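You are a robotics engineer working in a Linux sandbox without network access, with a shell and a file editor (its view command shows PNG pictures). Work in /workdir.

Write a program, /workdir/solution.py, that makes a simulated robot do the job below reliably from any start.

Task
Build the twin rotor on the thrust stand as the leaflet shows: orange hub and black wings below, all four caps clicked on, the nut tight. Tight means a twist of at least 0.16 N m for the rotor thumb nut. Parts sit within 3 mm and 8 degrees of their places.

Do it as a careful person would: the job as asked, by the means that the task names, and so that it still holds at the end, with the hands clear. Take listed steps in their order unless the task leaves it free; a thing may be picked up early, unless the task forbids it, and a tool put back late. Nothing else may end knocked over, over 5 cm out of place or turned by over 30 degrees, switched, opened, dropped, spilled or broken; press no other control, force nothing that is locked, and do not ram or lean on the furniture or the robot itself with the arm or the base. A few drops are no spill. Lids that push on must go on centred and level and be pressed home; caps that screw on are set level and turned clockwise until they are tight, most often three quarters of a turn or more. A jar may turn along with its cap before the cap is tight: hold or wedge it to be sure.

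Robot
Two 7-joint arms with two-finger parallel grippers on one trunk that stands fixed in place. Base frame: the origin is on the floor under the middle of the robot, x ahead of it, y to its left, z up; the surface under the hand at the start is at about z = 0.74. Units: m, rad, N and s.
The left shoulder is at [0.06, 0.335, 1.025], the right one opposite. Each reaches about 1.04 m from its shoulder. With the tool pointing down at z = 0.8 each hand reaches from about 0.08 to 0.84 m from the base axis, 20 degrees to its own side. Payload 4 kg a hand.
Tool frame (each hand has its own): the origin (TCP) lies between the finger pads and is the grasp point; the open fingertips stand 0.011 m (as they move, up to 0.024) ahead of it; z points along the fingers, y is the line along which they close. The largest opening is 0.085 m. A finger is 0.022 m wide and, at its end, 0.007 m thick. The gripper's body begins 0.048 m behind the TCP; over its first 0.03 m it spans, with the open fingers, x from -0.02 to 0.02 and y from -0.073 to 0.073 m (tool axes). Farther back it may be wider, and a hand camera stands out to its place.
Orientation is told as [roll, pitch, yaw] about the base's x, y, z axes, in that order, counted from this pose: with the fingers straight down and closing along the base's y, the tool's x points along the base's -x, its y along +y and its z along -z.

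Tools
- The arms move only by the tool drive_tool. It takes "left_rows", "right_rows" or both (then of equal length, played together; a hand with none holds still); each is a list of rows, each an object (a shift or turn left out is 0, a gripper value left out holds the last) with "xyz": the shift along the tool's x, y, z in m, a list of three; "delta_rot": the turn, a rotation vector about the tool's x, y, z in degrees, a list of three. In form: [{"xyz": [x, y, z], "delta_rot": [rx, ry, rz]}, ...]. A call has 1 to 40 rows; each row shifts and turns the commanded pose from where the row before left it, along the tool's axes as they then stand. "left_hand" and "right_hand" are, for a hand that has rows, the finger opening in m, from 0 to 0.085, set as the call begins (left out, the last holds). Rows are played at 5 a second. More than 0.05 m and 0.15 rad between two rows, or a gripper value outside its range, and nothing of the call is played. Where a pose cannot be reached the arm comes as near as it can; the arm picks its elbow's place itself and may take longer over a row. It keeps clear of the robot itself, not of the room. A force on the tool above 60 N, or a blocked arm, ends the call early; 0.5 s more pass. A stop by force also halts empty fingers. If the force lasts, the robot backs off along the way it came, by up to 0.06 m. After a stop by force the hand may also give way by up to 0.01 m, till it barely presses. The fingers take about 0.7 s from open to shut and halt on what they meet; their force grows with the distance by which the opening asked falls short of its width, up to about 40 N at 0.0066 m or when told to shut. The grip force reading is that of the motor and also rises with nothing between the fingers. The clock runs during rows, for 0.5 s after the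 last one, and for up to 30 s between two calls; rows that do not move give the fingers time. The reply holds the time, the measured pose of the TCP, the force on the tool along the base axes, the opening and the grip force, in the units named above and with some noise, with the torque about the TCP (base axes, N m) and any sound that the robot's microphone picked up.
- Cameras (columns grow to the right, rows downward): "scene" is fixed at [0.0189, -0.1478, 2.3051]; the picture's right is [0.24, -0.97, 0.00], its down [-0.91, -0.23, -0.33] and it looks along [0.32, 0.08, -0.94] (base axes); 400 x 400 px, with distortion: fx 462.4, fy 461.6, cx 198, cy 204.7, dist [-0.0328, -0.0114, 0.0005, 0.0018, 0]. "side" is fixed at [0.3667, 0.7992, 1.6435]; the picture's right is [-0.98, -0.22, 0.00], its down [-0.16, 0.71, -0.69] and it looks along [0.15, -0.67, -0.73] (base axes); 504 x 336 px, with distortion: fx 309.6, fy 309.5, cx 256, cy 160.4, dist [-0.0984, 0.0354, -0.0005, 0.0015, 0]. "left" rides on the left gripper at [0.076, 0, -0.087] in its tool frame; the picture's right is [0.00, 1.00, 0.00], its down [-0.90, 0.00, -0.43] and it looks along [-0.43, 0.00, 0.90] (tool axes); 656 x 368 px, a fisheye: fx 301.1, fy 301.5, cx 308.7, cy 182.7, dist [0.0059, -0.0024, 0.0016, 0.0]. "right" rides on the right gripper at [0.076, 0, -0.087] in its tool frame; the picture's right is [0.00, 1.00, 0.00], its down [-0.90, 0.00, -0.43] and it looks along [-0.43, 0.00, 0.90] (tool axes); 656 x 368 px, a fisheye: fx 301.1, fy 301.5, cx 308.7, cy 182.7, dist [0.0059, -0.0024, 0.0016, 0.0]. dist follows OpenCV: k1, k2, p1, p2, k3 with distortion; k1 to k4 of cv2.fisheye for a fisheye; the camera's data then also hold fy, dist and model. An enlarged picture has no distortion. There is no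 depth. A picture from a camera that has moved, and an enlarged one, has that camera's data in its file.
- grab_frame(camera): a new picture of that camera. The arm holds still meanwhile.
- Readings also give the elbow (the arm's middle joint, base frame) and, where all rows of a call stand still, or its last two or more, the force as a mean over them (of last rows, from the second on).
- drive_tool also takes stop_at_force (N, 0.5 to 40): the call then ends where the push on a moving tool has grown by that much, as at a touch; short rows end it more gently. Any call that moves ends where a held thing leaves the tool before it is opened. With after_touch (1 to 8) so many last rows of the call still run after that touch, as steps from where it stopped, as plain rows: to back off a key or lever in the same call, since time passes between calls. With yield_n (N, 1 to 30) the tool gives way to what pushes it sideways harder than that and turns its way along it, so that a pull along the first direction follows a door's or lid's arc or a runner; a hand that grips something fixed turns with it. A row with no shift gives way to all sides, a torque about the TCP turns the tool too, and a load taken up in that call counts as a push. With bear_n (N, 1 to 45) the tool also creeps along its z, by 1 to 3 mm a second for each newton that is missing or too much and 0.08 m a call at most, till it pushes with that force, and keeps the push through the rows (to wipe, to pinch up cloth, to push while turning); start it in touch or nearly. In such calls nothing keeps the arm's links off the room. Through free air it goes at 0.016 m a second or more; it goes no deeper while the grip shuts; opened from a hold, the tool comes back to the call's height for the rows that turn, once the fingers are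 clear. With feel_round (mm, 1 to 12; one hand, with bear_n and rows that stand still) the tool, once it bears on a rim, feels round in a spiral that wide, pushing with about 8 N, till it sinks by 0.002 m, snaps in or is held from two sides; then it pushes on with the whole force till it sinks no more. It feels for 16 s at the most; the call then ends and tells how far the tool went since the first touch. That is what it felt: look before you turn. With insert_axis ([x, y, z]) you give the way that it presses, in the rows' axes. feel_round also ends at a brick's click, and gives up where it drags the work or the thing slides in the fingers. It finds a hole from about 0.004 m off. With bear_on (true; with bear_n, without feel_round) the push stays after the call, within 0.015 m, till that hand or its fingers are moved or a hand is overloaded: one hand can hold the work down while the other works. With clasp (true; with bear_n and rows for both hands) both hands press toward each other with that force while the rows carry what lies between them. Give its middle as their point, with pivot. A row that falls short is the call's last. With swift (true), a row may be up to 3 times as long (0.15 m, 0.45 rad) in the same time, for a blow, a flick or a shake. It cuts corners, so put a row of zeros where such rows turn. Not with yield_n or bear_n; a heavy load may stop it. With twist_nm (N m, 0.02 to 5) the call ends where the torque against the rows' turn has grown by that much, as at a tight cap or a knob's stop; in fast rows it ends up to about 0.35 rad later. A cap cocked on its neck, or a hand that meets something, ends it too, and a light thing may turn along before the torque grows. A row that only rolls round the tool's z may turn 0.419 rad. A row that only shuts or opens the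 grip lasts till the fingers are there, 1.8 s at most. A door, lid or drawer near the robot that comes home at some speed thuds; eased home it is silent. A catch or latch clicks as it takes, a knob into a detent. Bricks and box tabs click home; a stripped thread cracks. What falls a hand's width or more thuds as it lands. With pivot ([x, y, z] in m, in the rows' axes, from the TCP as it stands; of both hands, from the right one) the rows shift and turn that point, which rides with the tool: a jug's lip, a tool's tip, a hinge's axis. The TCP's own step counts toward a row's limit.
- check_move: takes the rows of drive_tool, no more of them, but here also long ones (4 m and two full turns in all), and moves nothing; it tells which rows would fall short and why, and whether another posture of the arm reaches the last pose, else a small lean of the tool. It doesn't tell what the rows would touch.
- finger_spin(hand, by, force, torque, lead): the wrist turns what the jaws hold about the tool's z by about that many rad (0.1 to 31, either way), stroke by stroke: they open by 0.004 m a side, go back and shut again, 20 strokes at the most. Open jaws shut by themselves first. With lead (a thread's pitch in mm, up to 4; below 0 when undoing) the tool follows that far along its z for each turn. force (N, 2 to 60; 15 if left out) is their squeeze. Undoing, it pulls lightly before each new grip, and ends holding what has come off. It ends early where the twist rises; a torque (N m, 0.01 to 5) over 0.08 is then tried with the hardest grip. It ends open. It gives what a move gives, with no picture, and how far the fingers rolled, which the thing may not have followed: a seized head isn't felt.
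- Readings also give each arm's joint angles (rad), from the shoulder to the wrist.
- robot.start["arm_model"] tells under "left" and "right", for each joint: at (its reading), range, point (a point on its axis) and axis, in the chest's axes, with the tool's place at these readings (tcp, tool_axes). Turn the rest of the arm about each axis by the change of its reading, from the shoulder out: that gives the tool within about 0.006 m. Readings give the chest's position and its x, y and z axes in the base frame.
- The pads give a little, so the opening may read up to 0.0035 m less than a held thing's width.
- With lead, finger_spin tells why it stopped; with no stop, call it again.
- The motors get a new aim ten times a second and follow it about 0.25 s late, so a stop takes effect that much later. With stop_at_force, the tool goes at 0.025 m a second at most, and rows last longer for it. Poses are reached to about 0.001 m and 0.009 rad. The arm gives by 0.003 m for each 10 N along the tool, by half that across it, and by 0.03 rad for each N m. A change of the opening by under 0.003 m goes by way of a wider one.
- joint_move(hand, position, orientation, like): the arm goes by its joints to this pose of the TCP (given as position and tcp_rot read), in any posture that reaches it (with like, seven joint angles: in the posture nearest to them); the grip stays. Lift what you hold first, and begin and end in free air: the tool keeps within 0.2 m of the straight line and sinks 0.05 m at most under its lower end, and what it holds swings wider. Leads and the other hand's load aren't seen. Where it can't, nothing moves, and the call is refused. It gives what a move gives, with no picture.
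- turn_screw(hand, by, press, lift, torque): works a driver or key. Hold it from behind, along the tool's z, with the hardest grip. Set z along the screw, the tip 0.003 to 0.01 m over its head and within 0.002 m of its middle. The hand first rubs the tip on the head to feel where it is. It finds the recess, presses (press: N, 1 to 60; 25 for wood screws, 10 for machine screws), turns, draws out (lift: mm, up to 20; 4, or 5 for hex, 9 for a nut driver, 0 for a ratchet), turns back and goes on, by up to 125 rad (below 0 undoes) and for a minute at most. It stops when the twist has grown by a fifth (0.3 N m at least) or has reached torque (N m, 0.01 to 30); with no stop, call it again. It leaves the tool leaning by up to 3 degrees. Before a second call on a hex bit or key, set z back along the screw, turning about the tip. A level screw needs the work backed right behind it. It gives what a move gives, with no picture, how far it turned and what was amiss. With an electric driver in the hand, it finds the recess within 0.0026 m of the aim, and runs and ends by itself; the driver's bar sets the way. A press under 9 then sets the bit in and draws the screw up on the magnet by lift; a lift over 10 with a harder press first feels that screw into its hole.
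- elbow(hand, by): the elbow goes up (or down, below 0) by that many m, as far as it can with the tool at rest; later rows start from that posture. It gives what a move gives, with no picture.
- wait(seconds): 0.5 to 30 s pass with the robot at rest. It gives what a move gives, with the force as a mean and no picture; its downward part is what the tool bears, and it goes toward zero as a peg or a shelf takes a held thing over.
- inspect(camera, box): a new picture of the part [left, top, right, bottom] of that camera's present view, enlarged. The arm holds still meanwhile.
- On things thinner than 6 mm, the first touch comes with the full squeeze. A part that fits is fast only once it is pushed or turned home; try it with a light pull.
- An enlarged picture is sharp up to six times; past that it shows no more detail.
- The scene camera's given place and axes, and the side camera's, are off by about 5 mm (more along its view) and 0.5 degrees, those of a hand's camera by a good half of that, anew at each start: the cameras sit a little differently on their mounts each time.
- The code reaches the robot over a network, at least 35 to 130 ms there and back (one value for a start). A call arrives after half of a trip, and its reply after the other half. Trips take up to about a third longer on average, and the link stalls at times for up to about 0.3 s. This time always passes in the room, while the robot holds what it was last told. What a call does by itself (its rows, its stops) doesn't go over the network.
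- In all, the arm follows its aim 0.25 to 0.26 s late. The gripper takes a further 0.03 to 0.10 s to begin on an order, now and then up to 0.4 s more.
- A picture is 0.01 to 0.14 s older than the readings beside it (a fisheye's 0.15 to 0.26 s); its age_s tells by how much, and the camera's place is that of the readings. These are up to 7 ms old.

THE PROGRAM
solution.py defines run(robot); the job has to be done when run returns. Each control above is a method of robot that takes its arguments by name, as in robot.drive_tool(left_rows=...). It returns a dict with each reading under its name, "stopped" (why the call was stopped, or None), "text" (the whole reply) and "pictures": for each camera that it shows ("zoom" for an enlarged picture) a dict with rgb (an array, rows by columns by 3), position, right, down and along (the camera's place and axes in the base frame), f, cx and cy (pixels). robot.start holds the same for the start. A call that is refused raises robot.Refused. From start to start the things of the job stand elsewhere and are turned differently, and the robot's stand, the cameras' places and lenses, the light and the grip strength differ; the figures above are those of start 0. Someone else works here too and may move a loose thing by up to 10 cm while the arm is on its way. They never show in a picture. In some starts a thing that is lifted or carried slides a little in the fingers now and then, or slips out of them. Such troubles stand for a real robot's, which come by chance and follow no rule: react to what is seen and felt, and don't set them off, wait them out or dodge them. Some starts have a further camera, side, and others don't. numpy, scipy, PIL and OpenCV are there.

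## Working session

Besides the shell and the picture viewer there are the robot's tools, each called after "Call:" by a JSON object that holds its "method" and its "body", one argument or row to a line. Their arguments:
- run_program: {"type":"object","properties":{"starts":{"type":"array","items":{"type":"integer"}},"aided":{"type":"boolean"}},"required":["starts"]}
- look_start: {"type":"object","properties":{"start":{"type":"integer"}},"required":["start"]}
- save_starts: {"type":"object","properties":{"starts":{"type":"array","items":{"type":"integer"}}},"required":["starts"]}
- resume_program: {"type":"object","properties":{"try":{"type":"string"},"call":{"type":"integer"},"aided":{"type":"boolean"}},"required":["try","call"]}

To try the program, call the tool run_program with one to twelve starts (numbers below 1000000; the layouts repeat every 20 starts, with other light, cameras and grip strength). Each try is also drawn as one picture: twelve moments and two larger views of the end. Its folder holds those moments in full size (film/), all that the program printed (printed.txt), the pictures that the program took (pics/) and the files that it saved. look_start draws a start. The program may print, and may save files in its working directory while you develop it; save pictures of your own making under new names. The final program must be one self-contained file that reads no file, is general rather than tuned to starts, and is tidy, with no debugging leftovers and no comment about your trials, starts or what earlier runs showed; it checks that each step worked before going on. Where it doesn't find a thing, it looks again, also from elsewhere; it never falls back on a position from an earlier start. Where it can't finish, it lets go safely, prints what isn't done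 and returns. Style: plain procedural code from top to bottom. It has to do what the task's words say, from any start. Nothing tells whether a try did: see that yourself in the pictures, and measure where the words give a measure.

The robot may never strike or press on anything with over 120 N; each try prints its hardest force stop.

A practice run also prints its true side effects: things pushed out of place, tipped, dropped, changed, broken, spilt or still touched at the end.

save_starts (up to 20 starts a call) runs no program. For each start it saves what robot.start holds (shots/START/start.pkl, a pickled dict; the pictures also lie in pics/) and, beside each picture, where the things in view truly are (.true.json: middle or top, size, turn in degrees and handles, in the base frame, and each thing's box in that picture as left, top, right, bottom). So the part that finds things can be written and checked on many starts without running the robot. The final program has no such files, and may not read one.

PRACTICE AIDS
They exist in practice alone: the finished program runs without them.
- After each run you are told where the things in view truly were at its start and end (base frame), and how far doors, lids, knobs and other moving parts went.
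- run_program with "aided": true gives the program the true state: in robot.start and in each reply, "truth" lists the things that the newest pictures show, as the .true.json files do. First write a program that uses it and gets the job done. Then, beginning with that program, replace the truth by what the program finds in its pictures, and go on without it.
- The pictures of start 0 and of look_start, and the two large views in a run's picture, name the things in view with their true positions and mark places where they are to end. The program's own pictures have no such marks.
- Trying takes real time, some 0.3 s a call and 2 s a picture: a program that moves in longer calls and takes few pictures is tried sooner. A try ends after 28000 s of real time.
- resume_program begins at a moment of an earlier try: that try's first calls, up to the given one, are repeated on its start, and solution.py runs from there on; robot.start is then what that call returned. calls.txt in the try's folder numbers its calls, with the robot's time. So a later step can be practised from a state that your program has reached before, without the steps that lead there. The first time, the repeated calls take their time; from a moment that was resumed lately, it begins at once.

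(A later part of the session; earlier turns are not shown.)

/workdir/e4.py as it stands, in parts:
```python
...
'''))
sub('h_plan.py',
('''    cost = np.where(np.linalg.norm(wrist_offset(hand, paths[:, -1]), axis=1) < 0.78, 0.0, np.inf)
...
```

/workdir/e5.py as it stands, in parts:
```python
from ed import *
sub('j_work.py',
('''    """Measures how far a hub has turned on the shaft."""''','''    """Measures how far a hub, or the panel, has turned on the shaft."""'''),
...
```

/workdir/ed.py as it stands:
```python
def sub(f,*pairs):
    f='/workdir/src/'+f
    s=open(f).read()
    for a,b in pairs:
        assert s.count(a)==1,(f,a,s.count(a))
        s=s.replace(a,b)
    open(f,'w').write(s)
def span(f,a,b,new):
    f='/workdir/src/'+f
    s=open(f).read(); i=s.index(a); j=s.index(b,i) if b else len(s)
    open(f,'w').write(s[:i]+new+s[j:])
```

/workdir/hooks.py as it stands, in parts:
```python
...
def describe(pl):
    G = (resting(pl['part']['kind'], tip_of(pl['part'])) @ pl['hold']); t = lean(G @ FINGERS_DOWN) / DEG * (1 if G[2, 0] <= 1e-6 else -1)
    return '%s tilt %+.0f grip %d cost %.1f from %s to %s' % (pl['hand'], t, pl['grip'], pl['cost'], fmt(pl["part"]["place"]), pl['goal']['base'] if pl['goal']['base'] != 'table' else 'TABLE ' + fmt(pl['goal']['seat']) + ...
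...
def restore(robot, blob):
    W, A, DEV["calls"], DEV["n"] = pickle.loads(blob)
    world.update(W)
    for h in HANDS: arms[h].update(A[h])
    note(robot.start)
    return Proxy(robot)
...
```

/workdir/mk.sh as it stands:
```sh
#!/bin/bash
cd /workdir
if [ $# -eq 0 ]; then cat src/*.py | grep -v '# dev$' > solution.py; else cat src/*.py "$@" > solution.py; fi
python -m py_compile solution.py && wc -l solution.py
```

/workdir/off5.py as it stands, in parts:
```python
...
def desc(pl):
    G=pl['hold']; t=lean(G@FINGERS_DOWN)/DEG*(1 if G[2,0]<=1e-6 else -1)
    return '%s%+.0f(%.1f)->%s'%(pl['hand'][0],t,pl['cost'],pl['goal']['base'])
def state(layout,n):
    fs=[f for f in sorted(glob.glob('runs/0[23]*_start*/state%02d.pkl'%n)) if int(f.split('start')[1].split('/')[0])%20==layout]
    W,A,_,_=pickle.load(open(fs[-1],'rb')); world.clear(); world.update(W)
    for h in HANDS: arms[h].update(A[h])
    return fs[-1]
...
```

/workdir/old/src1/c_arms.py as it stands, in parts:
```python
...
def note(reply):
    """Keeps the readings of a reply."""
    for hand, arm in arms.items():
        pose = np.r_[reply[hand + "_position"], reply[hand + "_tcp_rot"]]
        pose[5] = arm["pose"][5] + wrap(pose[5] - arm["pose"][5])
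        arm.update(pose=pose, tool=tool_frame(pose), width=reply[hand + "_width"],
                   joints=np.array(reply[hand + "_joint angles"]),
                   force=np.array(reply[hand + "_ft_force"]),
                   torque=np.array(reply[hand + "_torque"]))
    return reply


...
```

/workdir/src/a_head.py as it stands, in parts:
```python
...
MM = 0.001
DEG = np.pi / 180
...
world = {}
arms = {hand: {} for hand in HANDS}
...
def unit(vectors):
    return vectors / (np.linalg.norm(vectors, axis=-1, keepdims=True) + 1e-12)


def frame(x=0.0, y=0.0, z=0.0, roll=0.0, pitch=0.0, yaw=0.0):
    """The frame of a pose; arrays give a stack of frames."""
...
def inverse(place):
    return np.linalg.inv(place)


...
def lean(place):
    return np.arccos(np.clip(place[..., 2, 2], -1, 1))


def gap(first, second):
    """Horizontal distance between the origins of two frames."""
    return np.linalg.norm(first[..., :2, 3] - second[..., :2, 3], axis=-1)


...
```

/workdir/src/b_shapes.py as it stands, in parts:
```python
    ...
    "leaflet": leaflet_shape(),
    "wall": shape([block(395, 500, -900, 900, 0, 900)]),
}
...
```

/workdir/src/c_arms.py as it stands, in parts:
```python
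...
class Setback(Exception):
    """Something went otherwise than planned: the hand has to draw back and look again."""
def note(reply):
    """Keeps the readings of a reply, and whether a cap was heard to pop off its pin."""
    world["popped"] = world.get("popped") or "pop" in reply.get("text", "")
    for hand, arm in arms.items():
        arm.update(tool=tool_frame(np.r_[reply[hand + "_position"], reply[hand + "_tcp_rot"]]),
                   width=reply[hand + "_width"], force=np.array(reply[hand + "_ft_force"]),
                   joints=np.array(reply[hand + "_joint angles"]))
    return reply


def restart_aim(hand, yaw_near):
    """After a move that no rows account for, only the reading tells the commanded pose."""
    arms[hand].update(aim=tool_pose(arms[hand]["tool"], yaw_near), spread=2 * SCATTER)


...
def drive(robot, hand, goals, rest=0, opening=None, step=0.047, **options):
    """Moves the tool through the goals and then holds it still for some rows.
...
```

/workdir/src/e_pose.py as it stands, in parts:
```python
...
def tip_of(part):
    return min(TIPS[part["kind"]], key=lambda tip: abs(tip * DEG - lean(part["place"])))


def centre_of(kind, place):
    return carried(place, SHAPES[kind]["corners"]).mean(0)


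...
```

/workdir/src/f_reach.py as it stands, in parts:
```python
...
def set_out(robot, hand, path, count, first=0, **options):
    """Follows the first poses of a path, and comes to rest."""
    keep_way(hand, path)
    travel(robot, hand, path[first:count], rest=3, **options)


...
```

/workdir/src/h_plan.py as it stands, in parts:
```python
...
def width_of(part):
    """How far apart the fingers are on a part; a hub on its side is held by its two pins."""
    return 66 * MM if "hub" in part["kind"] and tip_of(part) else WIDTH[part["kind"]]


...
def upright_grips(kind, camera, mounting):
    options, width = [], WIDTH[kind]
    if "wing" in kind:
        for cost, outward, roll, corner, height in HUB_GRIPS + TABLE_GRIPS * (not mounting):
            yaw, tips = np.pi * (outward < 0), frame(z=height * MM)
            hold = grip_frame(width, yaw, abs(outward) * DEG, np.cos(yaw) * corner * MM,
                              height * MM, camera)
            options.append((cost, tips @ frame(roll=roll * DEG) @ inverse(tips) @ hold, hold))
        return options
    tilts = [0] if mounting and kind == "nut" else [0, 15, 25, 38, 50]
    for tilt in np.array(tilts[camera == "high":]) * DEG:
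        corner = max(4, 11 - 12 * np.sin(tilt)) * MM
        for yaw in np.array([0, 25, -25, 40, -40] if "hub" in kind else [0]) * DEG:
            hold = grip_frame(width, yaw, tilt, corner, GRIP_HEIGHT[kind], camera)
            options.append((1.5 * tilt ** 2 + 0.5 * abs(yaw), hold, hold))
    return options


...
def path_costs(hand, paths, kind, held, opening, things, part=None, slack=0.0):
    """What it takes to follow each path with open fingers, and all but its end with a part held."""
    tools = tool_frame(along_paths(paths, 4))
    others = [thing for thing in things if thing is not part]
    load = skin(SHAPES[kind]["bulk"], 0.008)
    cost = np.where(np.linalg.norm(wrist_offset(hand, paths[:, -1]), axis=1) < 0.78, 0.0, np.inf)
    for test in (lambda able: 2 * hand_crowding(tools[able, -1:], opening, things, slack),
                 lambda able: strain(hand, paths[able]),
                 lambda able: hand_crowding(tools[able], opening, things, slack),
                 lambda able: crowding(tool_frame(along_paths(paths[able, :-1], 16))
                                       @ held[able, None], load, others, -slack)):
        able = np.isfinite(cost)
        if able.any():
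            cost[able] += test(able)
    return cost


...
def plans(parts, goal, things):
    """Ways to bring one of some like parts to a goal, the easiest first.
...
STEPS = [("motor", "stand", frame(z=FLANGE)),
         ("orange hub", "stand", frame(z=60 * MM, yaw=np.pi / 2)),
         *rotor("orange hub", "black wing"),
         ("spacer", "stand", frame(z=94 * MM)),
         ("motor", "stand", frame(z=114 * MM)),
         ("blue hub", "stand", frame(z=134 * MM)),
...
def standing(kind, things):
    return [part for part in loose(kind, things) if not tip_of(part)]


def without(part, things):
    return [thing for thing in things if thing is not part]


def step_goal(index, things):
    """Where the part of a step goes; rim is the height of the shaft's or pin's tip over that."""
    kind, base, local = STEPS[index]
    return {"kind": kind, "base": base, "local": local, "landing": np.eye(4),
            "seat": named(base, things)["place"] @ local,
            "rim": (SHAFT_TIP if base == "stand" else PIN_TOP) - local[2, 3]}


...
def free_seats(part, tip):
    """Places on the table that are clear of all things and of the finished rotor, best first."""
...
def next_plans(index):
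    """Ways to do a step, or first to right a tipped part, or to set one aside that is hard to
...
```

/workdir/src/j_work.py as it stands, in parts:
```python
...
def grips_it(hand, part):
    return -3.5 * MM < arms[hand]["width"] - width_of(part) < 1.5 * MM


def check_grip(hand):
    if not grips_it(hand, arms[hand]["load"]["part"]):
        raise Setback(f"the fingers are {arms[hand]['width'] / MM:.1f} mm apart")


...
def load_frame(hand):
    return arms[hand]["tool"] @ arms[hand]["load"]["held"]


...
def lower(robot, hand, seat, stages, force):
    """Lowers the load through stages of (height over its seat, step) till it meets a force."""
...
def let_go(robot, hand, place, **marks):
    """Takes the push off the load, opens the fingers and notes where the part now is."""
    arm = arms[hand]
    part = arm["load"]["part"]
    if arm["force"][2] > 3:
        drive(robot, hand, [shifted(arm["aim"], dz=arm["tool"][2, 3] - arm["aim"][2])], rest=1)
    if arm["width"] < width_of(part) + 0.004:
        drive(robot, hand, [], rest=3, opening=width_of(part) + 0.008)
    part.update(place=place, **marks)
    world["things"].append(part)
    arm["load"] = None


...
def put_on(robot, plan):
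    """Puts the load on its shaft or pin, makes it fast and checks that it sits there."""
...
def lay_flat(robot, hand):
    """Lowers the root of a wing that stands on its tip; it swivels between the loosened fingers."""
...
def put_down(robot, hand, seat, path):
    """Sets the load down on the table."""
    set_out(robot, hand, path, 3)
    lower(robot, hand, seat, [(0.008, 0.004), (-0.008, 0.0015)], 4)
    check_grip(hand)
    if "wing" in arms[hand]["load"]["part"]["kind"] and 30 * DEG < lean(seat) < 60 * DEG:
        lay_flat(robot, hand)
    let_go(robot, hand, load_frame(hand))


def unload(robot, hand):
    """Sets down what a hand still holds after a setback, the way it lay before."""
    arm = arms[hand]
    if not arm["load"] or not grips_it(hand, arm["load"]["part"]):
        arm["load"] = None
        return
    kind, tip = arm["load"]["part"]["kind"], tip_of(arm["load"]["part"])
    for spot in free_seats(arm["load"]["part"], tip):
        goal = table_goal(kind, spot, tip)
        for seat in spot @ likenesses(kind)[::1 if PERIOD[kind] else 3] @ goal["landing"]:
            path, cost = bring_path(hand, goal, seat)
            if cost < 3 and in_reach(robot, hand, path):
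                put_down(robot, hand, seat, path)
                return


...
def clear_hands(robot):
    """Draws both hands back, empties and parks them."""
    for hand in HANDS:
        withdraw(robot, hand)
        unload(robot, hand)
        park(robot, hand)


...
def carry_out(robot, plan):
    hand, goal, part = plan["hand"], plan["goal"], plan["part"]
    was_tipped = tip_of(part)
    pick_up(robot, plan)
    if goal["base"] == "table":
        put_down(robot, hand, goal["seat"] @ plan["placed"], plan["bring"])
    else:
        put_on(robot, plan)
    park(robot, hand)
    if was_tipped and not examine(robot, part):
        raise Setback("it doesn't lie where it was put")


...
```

View /workdir/far_panel.png

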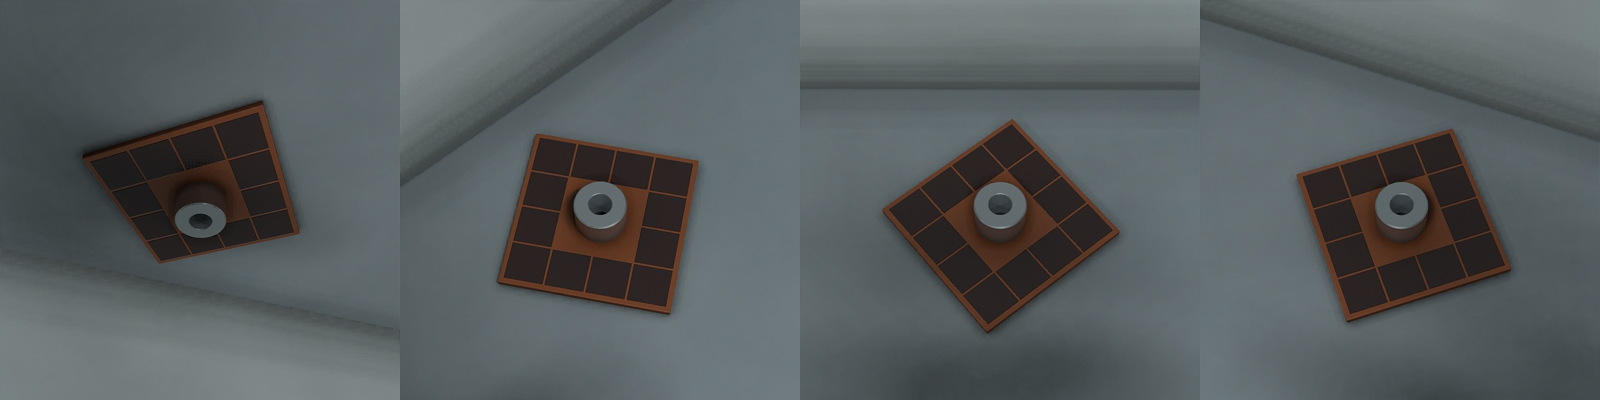

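```bash
cd /workdir && python - <<'E'
from ed import sub
sub('c_arms.py',('''                   joints=np.array(reply[hand + "_joint angles"]))''','''                   joints=np.array(reply[hand + "_joint angles"]),
                   squeeze=reply[hand + "_grip_force"])'''))
sub('h_plan.py',
('''    others = [thing for thing in things if thing is not part]
    load = skin''','''    others = [thing for thing in things if thing is not part and thing["kind"] != "wall"]
    load = skin'''),
('''    tilts = [0] if mounting and kind == "nut" else [0, 15, 25, 38, 50]
''','''    tilts = [0] if mounting and kind == "nut" else [0, 15, 25, 38, 50]
    yaws = [0, 25, -25, 40, -40] if "hub" in kind or kind == "panel" and not mounting else [0]
'''),
('''np.array([0, 25, -25, 40, -40] if "hub" in kind else [0]) * DEG''','''np.array(yaws) * DEG'''))
sub('j_work.py',
('''def check_grip(hand):''','''def holds_something(hand):
    return arms[hand]["squeeze"] > 2 and arms[hand]["width"] > 2 * MM


def check_grip(hand):'''),
('''    if arm["width"] < width_of(part) + 0.004:
        drive(robot, hand, [], rest=3, opening=width_of(part) + 0.008)
''','''    if holds_something(hand) or arm["width"] < width_of(part) + 0.004:
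        drive(robot, hand, [], rest=3, opening=max(arm["width"], width_of(part)) + 0.008)
'''),
('''    """Sets the load down on the table."""
    set_out(robot, hand, path, 3)
    lower(robot, hand, seat, [(0.008, 0.004), (-0.008, 0.0015)], 4)
    check_grip(hand)
    if "wing" in arms[hand]["load"]["part"]["kind"] and 30 * DEG < lean(seat) < 60 * DEG:
        lay_flat(robot, hand)
    let_go(robot, hand, load_frame(hand))
''','''    """Sets the load down on the table; tells whether it was still held as it had been gripped.

    If it was not, its place is unknown and it has to be found anew.
    """
    part = arms[hand]["load"]["part"]
    set_out(robot, hand, path, 3)
    lower(robot, hand, seat, [(0.008, 0.004), (-0.008, 0.0015)], 4)
    gripped = grips_it(hand, part)
    if gripped and "wing" in part["kind"] and 30 * DEG < lean(seat) < 60 * DEG:
        lay_flat(robot, hand)
    let_go(robot, hand, load_frame(hand))
    if not gripped:
        world["things"] = without(part, world["things"])
    return gripped
'''),
('''    if not arm["load"] or not grips_it(hand, arm["load"]["part"]):
        arm["load"] = None''','''    if not arm["load"] or not (grips_it(hand, arm["load"]["part"]) or holds_something(hand)):
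        arm["load"] = None'''),
('''    if goal["base"] == "table":
        put_down(robot, hand, goal["seat"] @ plan["placed"], plan["bring"])
    else:
        put_on(robot, plan)
''','''    if goal["base"] != "table":
        put_on(robot, plan)
    elif not put_down(robot, hand, goal["seat"] @ plan["placed"], plan["bring"]):
        raise Setback("it has shifted in the fingers")
'''))
E
python off5.py | head -6
python - <<'E'
import json,numpy as np
from PIL import Image
j=json.load(open('/workdir/runs/038_start68/pics/536_zoom.json')); 
g=np.array(Image.open('/workdir/runs/038_start68/pics/536_zoom.png').convert('L')).astype(float)[:,300:360].mean(1)
d=np.diff(g[:180]); print([(i,round(d[i],1)) for i in np.argsort(-abs(d))[:6]])
for row in (145,120,100,85,60):
    r=np.array(j['along'])+np.array(j['down'])*(row-j['cy'])/j['f']+np.array(j['right'])*(330-j['cx'])/j['f']; p=np.array(j['position']); print(row,p+r*(0.74-p[2])/r[2])
print(j['position'])
E
grep -h "laid flat" runs/0[23]*/detail.txt | cut -c1-120 | head -4; grep -h -B3 "didn't get it" runs/0[23]*/detail.txt | grep shut | cut -c1-90 | head; grep -h "fingers are" runs/0[23]*/detail.txt | cut -c1-100; ls runs/*start40/state1[01].pkl runs/*start20/state1[01].pkl
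```

```text
runs/033_start48/state13.pkl [ 0.605 -0.08   0.74 ]
[ 0.859 -0.17   0.74 ]
0.9 ['r-38(3.9)->stand', 'r+38(4.1)->stand', 'r-50(4.5)->stand', 'r+50(5.1)->stand'] 0 s
0.93 ['r-38(4.7)->stand', 'r-50(4.8)->stand', 'r+38(4.8)->stand', 'r+50(5.2)->stand'] 0 s
0.945 ['r-50(5.0)->stand', 'r+50(5.4)->stand', 'r-38(6.5)->stand', 'r+38(6.6)->stand'] 0 s
0.958 ['r-50(5.3)->stand', 'r+50(5.7)->stand'] 0 s
[(np.int64(146), np.float64(10.1)), (np.int64(132), np.float64(-5.3)), (np.int64(135), np.float64(-4.0)), (np.int64(128), np.float64(-3.2)), (np.int64(148), np.float64(3.1)), (np.int64(138), np.float64(-3.0))]
145 [ 1.0386422  -0.17458624  0.74      ]
120 [ 1.04807266 -0.17460197  0.74      ]
100 [ 1.05571557 -0.17461473  0.74      ]
85 [ 1.06150625 -0.17462439  0.74      ]
60 [ 1.07127076 -0.17464069  0.74      ]
[0.7942, -0.1746, 1.0146]
[991/1157 c342 #90]    laid flat [ 0.3  0.3 -0.6] 0.0159 4.8 
[1085/1298 c367 #96]    laid flat [ 0.1  0.9 -0.3] 0.016 4.4 
[1252/1523 c415 #108]    laid flat [-0.2 -1.1 -1. ] 0.016 4.6 
[484/649 c199 #45]    shut 0.0 [0.9 0.3 0.2] 31.6 [-0.3 0.4 -0.6 | 0.2 -0.1 0.2]
[456/544 c188 #43]    shut 0.1 [ 0.1  0.  -0.4] 16.9 [0.4 0.2 0.3 | -0.1 0.2 -0.1]
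[918/1174 c378 #93]    shut 0.0 [-0.9  0.4  0.2] 31.8 [-0.4 0.2 0.3 | -0.0 -0.2 -0.3]
[696/850 c258 #70]    shut 0.0 [ 0.   0.6 -0.9] 32.8 [-0.3 -0.3 0.1 | -0.0 0.1 -0.1]
[910/1386 c389 #96]    shut 0.0 [-0.2  0.9 -0.4] 22.7 [0.1 -0.6 0.6 | -0.2 -0.1 0.0]
[496/678 c190 #44]    shut 0.0 [-0.3  0.1  0.6] 20.3 [-0.8 -0.2 -2.1 | 0.2 -0.0 -0.1]
[509/687 c183 #41]    shut 0.0 [ 0.2 -0.7  0.1] 29.6 [1.2 1.4 -0.9 | -0.1 0.0 -0.1]
[608/856 c216 #58]    shut 0.0 [1.  0.3 0.4] 21.6 [-0.2 -0.6 0.5 | 0.0 -0.0 0.0]
[269/317 c98 #28]    SETBACK the fingers are 0.0 mm apart
runs/030_start20/state10.pkl
runs/030_start20/state11.pkl
runs/033_start40/state10.pkl
runs/033_start40/state11.pkl
```

```bash
cd /workdir && cat > r4.py <<'E'


def run(robot):
    robot = restore(robot, open("/workdir/runs/033_start40/state11.pkl", "rb").read())
    restart_aim("left", 3.13); restart_aim("right", -2.6)
    options = [p for p in next_plans(11) if p["hand"] == "left"]
    plan = options[0]
    print(describe(plan))
    world["things"] = without(plan["part"], world["things"])
    arms["left"].update(load={"part": plan["part"], "held": inverse(plan["hold"])}, way=[])
    print(arms["left"]["width"], arms["left"]["squeeze"], holds_something("left"))
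    clear_hands(robot)
    print(arms["left"]["width"], arms["left"]["load"], [t["kind"] for t in world["things"] if not t.get("mounted")])
    robot.grab_frame(camera="scene")
E
./mk.sh hooks.py r4.py
```

```text
2435 solution.py
```

Call:
{"method": "resume_program", "body": {
  "try": "038_start60",
  "call": 302
}}

```text
start 60: the program ran to its end; ended at 790 s after 8 calls; force stops 0; side effects: none; picture: runs/040_start60/film.png
truly, at the start (base frame, m): ring motor middle [0.381, -0.043, 0.75], turned 1.0 degrees; orange rotor hub middle [0.617, 0.228, 0.757], turned 19.0 degrees; black rotor wing middle [0.385, 0.061, 0.744], turned 1.0 degrees; black rotor wing middle [0.483, 0.388, 0.746], turned 78.0 degrees; spacer sleeve middle [0.477, -0.072, 0.75], turned 12.0 degrees; ring motor middle [0.479, 0.124, 0.75], turned 113.0 degrees; blue rotor hub middle [0.614, -0.453, 0.757], turned 102.0 degrees; white rotor wing middle [0.443, -0.418, 0.744], turned -115.0 degrees; white rotor wing middle [0.79, -0.267, 0.744], turned -72.0 degrees; solar panel middle [0.757, 0.002, 0.748], turned -19.0 degrees; pin cap middle [0.56, 0.419, 0.747], turned 77.0 degrees; pin cap middle [0.362, 0.119, 0.747], turned -121.0 degrees; pin cap middle [0.334, -0.174, 0.747], turned 17.0 degrees; pin cap middle [0.476, -0.017, 0.747], turned -136.0 degrees; rotor thumb nut middle [0.648, 0.032, 0.748], turned -130.0 degrees
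truly, at the end (base frame, m): ring motor middle [0.555, 0.02, 0.864], turned 0.0 degrees; orange rotor hub middle [0.555, 0.02, 0.817], turned 93.0 degrees; black rotor wing middle [0.56, -0.08, 0.811], turned -87.0 degrees; black rotor wing middle [0.55, 0.12, 0.811], turned 92.0 degrees; ring motor middle [0.555, 0.02, 0.79], turned 107.0 degrees; blue rotor hub middle [0.555, 0.02, 0.891], turned 180.0 degrees; white rotor wing middle [0.454, 0.019, 0.885], turned -179.0 degrees; white rotor wing middle [0.655, 0.02, 0.883], turned 0.0 degrees; solar panel middle [0.771, -0.21, 0.748], turned 0.0 degrees; pin cap middle [0.56, 0.419, 0.747], turned 77.0 degrees; pin cap middle [0.553, 0.05, 0.825], turned -74.0 degrees; pin cap middle [0.446, -0.214, 0.748], turned -75.0 degrees; pin cap middle [0.556, -0.01, 0.825], turned -45.0 degrees; rotor thumb nut middle [0.651, 0.27, 0.748], turned -134.0 degrees
left tilt -15 grip 5 cost 2.8 from [333.0 -173.3 740.0 | 0.0 -0.0 0.0] to blue hub
0.0159 34.2 True
0.0241 None ['wall', 'leaflet', 'rest', 'rest', 'cap', 'panel', 'nut', 'cap']
```

```bash
cd /workdir; cat runs/040_start60/detail.txt; grep -v "^right\|^chest\|joint\|elbow\|torque" runs/040_start60/replies.txt | cut -c1-200; cat runs/040_start60/calls.txt | tail -12; grep -n "^def note" -A10 solution.py
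```

```text
[778/37 c299 #64]    lower to -8.0: [0.8 -0.4 -3.4 | -0.1 0.1 -0.1] [-1.2  0.9  1.4] STOP 
297 check_move {'left_rows': 13}
every row is in reach
298 drive_tool {'left_rows': 38}
t: 773.7
left_position: [0.4331, -0.2103, 0.8068]
left_tcp_rot: [-0.002, 0.263, -0.002]
left_ft_force: [0.4, -0.4, -0.1]
left_mean force: [0.23, -0.09, -0.47]
left_width: 0.0127
left_grip_force: 28.2
299 drive_tool {'left_rows': 20, 'stop_at_force': 4}
t: 778.0
left_position: [0.4345, -0.2103, 0.7653]
left_tcp_rot: [-0.002, 0.263, -0.002]
left_ft_force: [-1.2, 0.9, 1.4]
left_width: 0.0127
left_grip_force: 28.4
stopped in row 19 (left hand): the force on the tool changed by as much as was asked; the commanded pose now lies on the row's line, as far along as the tool got
300 drive_tool {'left_rows': 3, 'left_hand': 0.024}
t: 779.4
left_position: [0.4346, -0.2104, 0.7661]
left_tcp_rot: [-0.002, 0.263, -0.002]
left_ft_force: [0.7, -0.5, 1.9]
left_mean force: [0.19, -0.04, 1.08]
left_width: 0.0241
left_grip_force: 0.1
301 drive_tool {'left_rows': 19}
t: 784.6
left_position: [0.4779, 0.2484, 1.072]
left_tcp_rot: [0.002, -0.004, 0.253]
left_ft_force: [-0.1, -0.2, 0.8]
left_width: 0.0241
left_grip_force: 0.1
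302 drive_tool {'left_rows': 17}
t: 789.4
left_position: [0.4191, 0.5498, 1.0799]
left_tcp_rot: [0.0, 0.0, 2.597]
left_ft_force: [0.5, 0.0, 0.4]
left_width: 0.0241
left_grip_force: 0.0
303 drive_tool {'right_rows': 1}
t: 790.2
left_position: [0.4192, 0.5497, 1.0797]
left_tcp_rot: [0.0, -0.002, 2.597]
left_ft_force: [0.3, -0.1, -0.3]
left_width: 0.0241
left_grip_force: 0.0
304 grab_frame {'camera': 'scene'}
taken
299 753.5 s inspect
300 758.0 s drive_tool
301 759.8 s drive_tool
302 764.6 s drive_tool
303 765.5 s check_move
304 773.7 s drive_tool
305 778.0 s drive_tool
306 779.4 s drive_tool
307 784.6 s drive_tool
308 789.4 s drive_tool
309 790.2 s drive_tool
310 790.3 s grab_frame
271:def note(reply):
272-    """Keeps the readings of a reply, and whether a cap was heard to pop off its pin."""
273-    world["popped"] = world.get("popped") or "pop" in reply.get("text", "")
274-    for hand, arm in arms.items():
275-        arm.update(tool=tool_frame(np.r_[reply[hand + "_position"], reply[hand + "_tcp_rot"]]),
276-                   width=reply[hand + "_width"], force=np.array(reply[hand + "_ft_force"]),
277-                   joints=np.array(reply[hand + "_joint angles"]),
278-                   squeeze=reply[hand + "_grip_force"])
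279-    return reply
280-
281-
```

View /workdir/runs/040_start60/film.png

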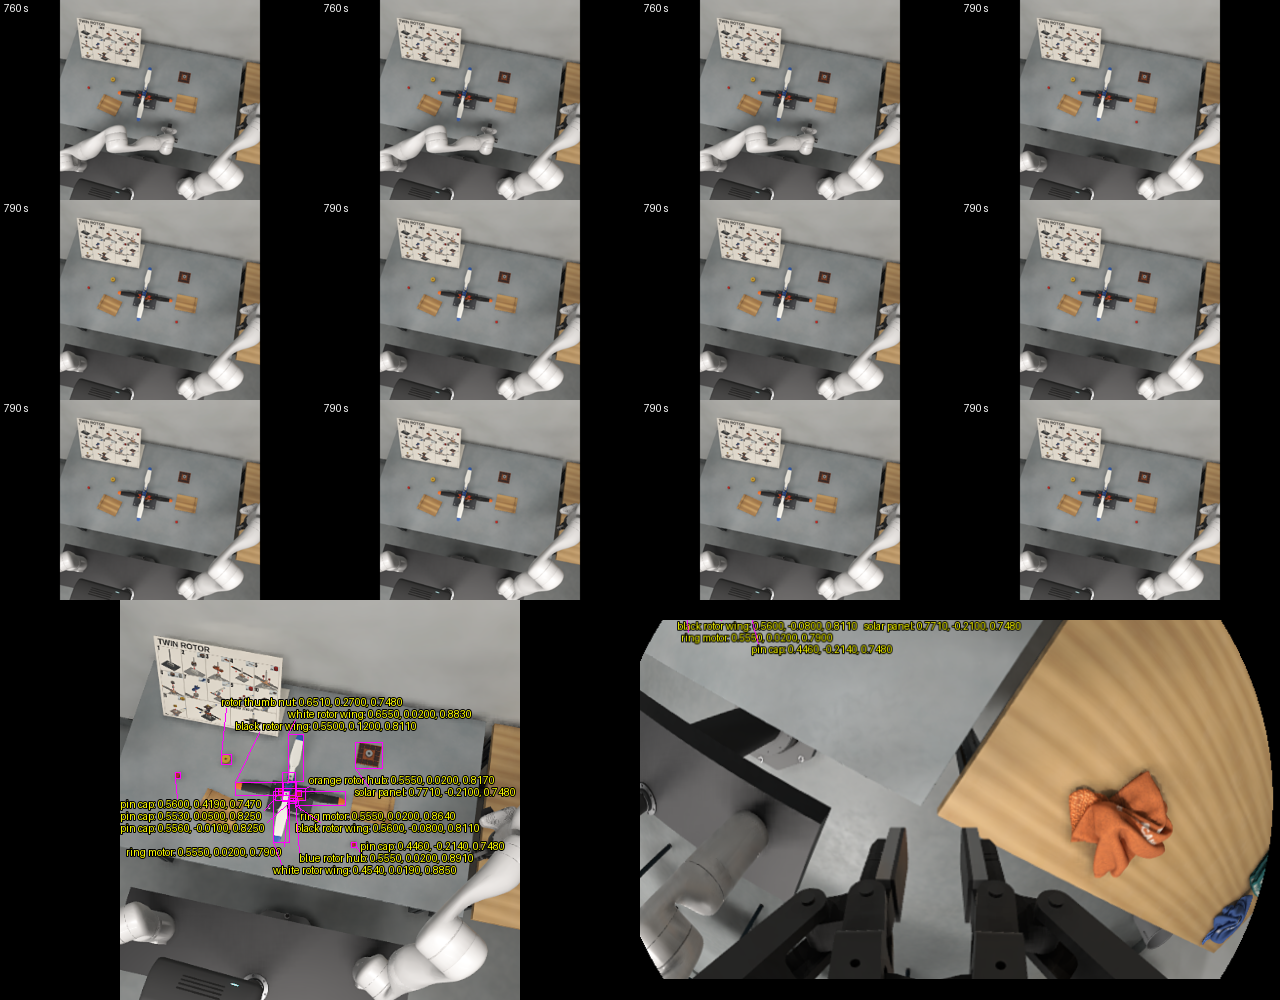

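```bash
cd /workdir && python - <<'E'
from ed import sub
sub('j_work.py',
('''    """Sets down what a hand still holds after a setback, the way it lay before."""
    arm = arms[hand]
    if not arm["load"] or not (grips_it(hand, arm["load"]["part"]) or holds_something(hand)):
        arm["load"] = None
        return
    kind, tip = arm["load"]["part"]["kind"], tip_of(arm["load"]["part"])
    for spot in free_seats(arm["load"]["part"], tip):
''','''    """Sets down what a hand still holds after a setback, the way it lay before.

    A cap is small enough to lodge behind the pads, so the hand opens low even if it seems empty.
    """
    arm = arms[hand]
    part = arm["load"] and arm["load"]["part"]
    if not part or not (grips_it(hand, part) or holds_something(hand) or part["kind"] == "cap"):
        arm["load"] = None
        return
    kind, tip = part["kind"], tip_of(part)
    for spot in free_seats(part, tip):
'''))
E
cat > off6.py <<'E'
from off5 import *
T=time.time()
for layout in map(int,sys.argv[1:]):
    for i,(kind,_,_) in enumerate(STEPS):
        if i==0 or time.time()-T>150: continue
        try: state(layout,i)
        except Exception: continue
        sx,sy=world['stand'][:2,3]
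        parts=standing(kind,world['things'])
        if not parts or STEPS[min(i+1,14)][0]==kind and i<14: continue
        parts=sorted(parts,key=lambda p:-np.hypot(p['place'][0,3],p['place'][1,3]))
        part=parts[0]; c=centre_of(kind,part['place'])
        if c[0]<sx+0.15 and abs(c[1])<0.42: continue
        d=np.array([1.0,0]) if c[0]>=sx+0.15 else unit(c[:2]-[0.2,0])
        part['place']=frame(*(0.1*d))@part['place']
        world['things']=[t for t in world['things'] if t is part or t.get('mounted') or t['kind'] in('wall','leaflet') or (t['kind']!=kind and gap(t['place'],part['place'])>0.12)]
        t0=time.time(); pl=plans([part],step_goal(i,world['things']),world['things']) or next_plans(i)
        print(layout,i,kind,(c[:2]+0.1*d).round(2),'stand %.2f'%sx,[desc(p) for p in pl[:1]] or 'NONE','%.0fs'%(time.time()-t0),flush=True)
E
(timeout 200 python off6.py 11 8 6 4 2 0 14 16 18 10 > o6a.txt 2>&1 &  timeout 200 python off6.py 19 17 15 13 9 7 5 3 1 12 > o6b.txt 2>&1; wait); sleep 5; cat o6a.txt o6b.txt
```

```text
11 7 motor [ 1.02 -0.05] stand 0.66 NONE 7s
11 10 white wing [0.95 0.1 ] stand 0.66 NONE 5s
8 12 cap [ 0.53 -0.57] stand 0.60 ['r+0(3.0)->blue hub'] 0s
8 13 panel [ 0.96 -0.17] stand 0.60 ['r-50(4.9)->stand'] 0s
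6 10 white wing [ 0.81 -0.07] stand 0.56 ['r-25(7.5)->blue hub'] 0s
6 13 panel [ 0.92 -0.1 ] stand 0.56 ['r-38(6.1)->stand'] 0s
4 5 cap [ 0.87 -0.44] stand 0.61 ['r-25(3.5)->orange hub'] 1s
4 8 blue hub [ 0.86 -0.25] stand 0.61 ['r-38(2.9)->stand'] 1s
4 10 white wing [ 0.54 -0.63] stand 0.61 ['r-25(5.3)->blue hub'] 0s
4 12 cap [0.87 0.3 ] stand 0.61 NONE 7s
2 1 orange hub [0.47 0.56] stand 0.60 ['l+38(3.0)->stand'] 0s
2 8 blue hub [ 0.89 -0.22] stand 0.60 ['r-38(4.2)->stand'] 1s
2 13 panel [ 0.91 -0.1 ] stand 0.60 ['r-38(3.8)->stand'] 0s
0 8 blue hub [ 0.68 -0.53] stand 0.56 ['r-15(2.7)->stand'] 0s
0 13 panel [ 0.87 -0.21] stand 0.56 ['r-25(3.4)->stand'] 0s
14 7 motor [ 0.55 -0.52] stand 0.51 ['r-38(2.9)->stand'] 1s
16 3 black wing [0.81 0.57] stand 0.61 NONE 2s
16 13 panel [ 0.92 -0.02] stand 0.61 ['r-50(4.9)->stand'] 1s
18 13 panel [ 0.89 -0.15] stand 0.56 ['r-38(4.1)->stand'] 1s
10 3 black wing [0.49 0.59] stand 0.56 ['l+15(5.0)->orange hub'] 0s
10 5 cap [0.81 0.37] stand 0.56 NONE 10s
10 8 blue hub [ 0.84 -0.13] stand 0.56 ['r-25(3.0)->stand'] 1s
10 10 white wing [ 0.55 -0.51] stand 0.56 ['r-25(5.3)->blue hub'] 0s
10 12 cap [0.81 0.37] stand 0.56 NONE 8s
19 13 panel [0.82 0.09] stand 0.46 ['l+25(3.9)->table'] 2s
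17 3 black wing [0.74 0.5 ] stand 0.61 NONE 5s
17 5 cap [ 0.86 -0.11] stand 0.61 ['r-25(3.4)->orange hub'] 1s
17 6 spacer [0.5  0.64] stand 0.61 ['l-38(3.4)->stand'] 0s
15 1 orange hub [0.86 0.06] stand 0.61 NONE 13s
15 3 black wing [0.48 0.57] stand 0.61 ['l+15(4.0)->orange hub'] 0s
15 5 cap [0.88 0.23] stand 0.61 NONE 10s
15 7 motor [0.86 0.29] stand 0.61 NONE 4s
15 10 white wing [ 0.75 -0.55] stand 0.61 ['r-25(5.3)->blue hub'] 0s
15 12 cap [0.88 0.23] stand 0.61 NONE 9s
15 13 panel [0.7  0.57] stand 0.61 ['l-15(3.0)->stand'] 0s
13 5 cap [0.73 0.21] stand 0.46 NONE 6s
13 10 white wing [ 0.78 -0.3 ] stand 0.46 ['r+0(4.6)->table'] 1s
9 1 orange hub [0.47 0.53] stand 0.56 ['l+38(3.6)->stand'] 0s
9 5 cap [0.83 0.24] stand 0.56 NONE 5s
9 14 nut [ 0.81 -0.11] stand 0.56 ['r-15(2.5)->table'] 1s
7 3 black wing [0.37 0.55] stand 0.46 ['l+15(4.4)->orange hub'] 0s
7 8 blue hub [ 0.84 -0.18] stand 0.46 NONE 4s
7 14 nut [ 0.71 -0.11] stand 0.46 ['r+0(2.5)->stand'] 0s
5 3 black wing [0.71 0.51] stand 0.60 NONE 1s
5 8 blue hub [ 0.87 -0.09] stand 0.60 ['r-38(3.6)->stand'] 0s
3 10 white wing [ 0.85 -0.3 ] stand 0.56 ['r-38(5.1)->blue hub'] 0s
1 13 panel [ 0.75 -0.1 ] stand 0.45 ['r-15(3.2)->stand'] 0s
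12 5 cap [0.71 0.53] stand 0.56 NONE 3s
12 8 blue hub [ 0.83 -0.08] stand 0.56 ['r-25(2.9)->stand'] 0s
```

```bash
cd /workdir && sed -i 's/block(395, 500, -900, 900, 0, 900)/block(425, 500, -900, 900, 0, 900)/' src/b_shapes.py && ./mk.sh && awk 'length>100' solution.py; grep -n "dev$\|pickle\|detail(\|log(" solution.py; python -m pyflakes solution.py 2>&1 | head; diff old/solution_038.py solution.py; md5sum solution.py
```

```text
2327 solution.py
1114:    grey = np.log(sample(picture["image"].mean(2).astype(np.float32), spots) + 10)
python3.13: No module named pyflakes
207c207
<     "wall": shape([block(395, 500, -900, 900, 0, 900)]),
---
>     "wall": shape([block(425, 500, -900, 900, 0, 900)]),
277c277,278
<                    joints=np.array(reply[hand + "_joint angles"]))
---
>                    joints=np.array(reply[hand + "_joint angles"]),
>                    squeeze=reply[hand + "_grip_force"])
1233a1235
>     yaws = [0, 25, -25, 40, -40] if "hub" in kind or kind == "panel" and not mounting else [0]
1236c1238
<         for yaw in np.array([0, 25, -25, 40, -40] if "hub" in kind else [0]) * DEG:
---
>         for yaw in np.array(yaws) * DEG:
1297c1299
<     others = [thing for thing in things if thing is not part]
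---
>     others = [thing for thing in things if thing is not part and thing["kind"] != "wall"]
1749a1752,1755
> def holds_something(hand):
>     return arms[hand]["squeeze"] > 2 and arms[hand]["width"] > 2 * MM
> 
> 
2076,2077c2082,2083
<     if arm["width"] < width_of(part) + 0.004:
<         drive(robot, hand, [], rest=3, opening=width_of(part) + 0.008)
---
>     if holds_something(hand) or arm["width"] < width_of(part) + 0.004:
>         drive(robot, hand, [], rest=3, opening=max(arm["width"], width_of(part)) + 0.008)
2197c2203,2207
<     """Sets the load down on the table."""
---
>     """Sets the load down on the table; tells whether it was still held as it had been gripped.
> 
>     If it was not, its place is unknown and it has to be found anew.
>     """
>     part = arms[hand]["load"]["part"]
2200,2201c2210,2211
<     check_grip(hand)
<     if "wing" in arms[hand]["load"]["part"]["kind"] and 30 * DEG < lean(seat) < 60 * DEG:
---
>     gripped = grips_it(hand, part)
>     if gripped and "wing" in part["kind"] and 30 * DEG < lean(seat) < 60 * DEG:
2203a2214,2216
>     if not gripped:
>         world["things"] = without(part, world["things"])
>     return gripped
2207c2220,2223
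<     """Sets down what a hand still holds after a setback, the way it lay before."""
---
>     """Sets down what a hand still holds after a setback, the way it lay before.
> 
>     A cap is small enough to lodge behind the pads, so the hand opens low even if it seems empty.
>     """
2209c2225,2226
<     if not arm["load"] or not grips_it(hand, arm["load"]["part"]):
---
>     part = arm["load"] and arm["load"]["part"]
>     if not part or not (grips_it(hand, part) or holds_something(hand) or part["kind"] == "cap"):
2212,2213c2229,2230
<     kind, tip = arm["load"]["part"]["kind"], tip_of(arm["load"]["part"])
<     for spot in free_seats(arm["load"]["part"], tip):
---
>     kind, tip = part["kind"], tip_of(part)
>     for spot in free_seats(part, tip):
2262,2264c2279
<     if goal["base"] == "table":
<         put_down(robot, hand, goal["seat"] @ plan["placed"], plan["bring"])
<     else:
---
>     if goal["base"] != "table":
2265a2281,2282
>     elif not put_down(robot, hand, goal["seat"] @ plan["placed"], plan["bring"]):
>         raise Setback("it has shifted in the fingers")
0b07ad89f8dd8b16cd0552f12a6ec450  solution.py
```

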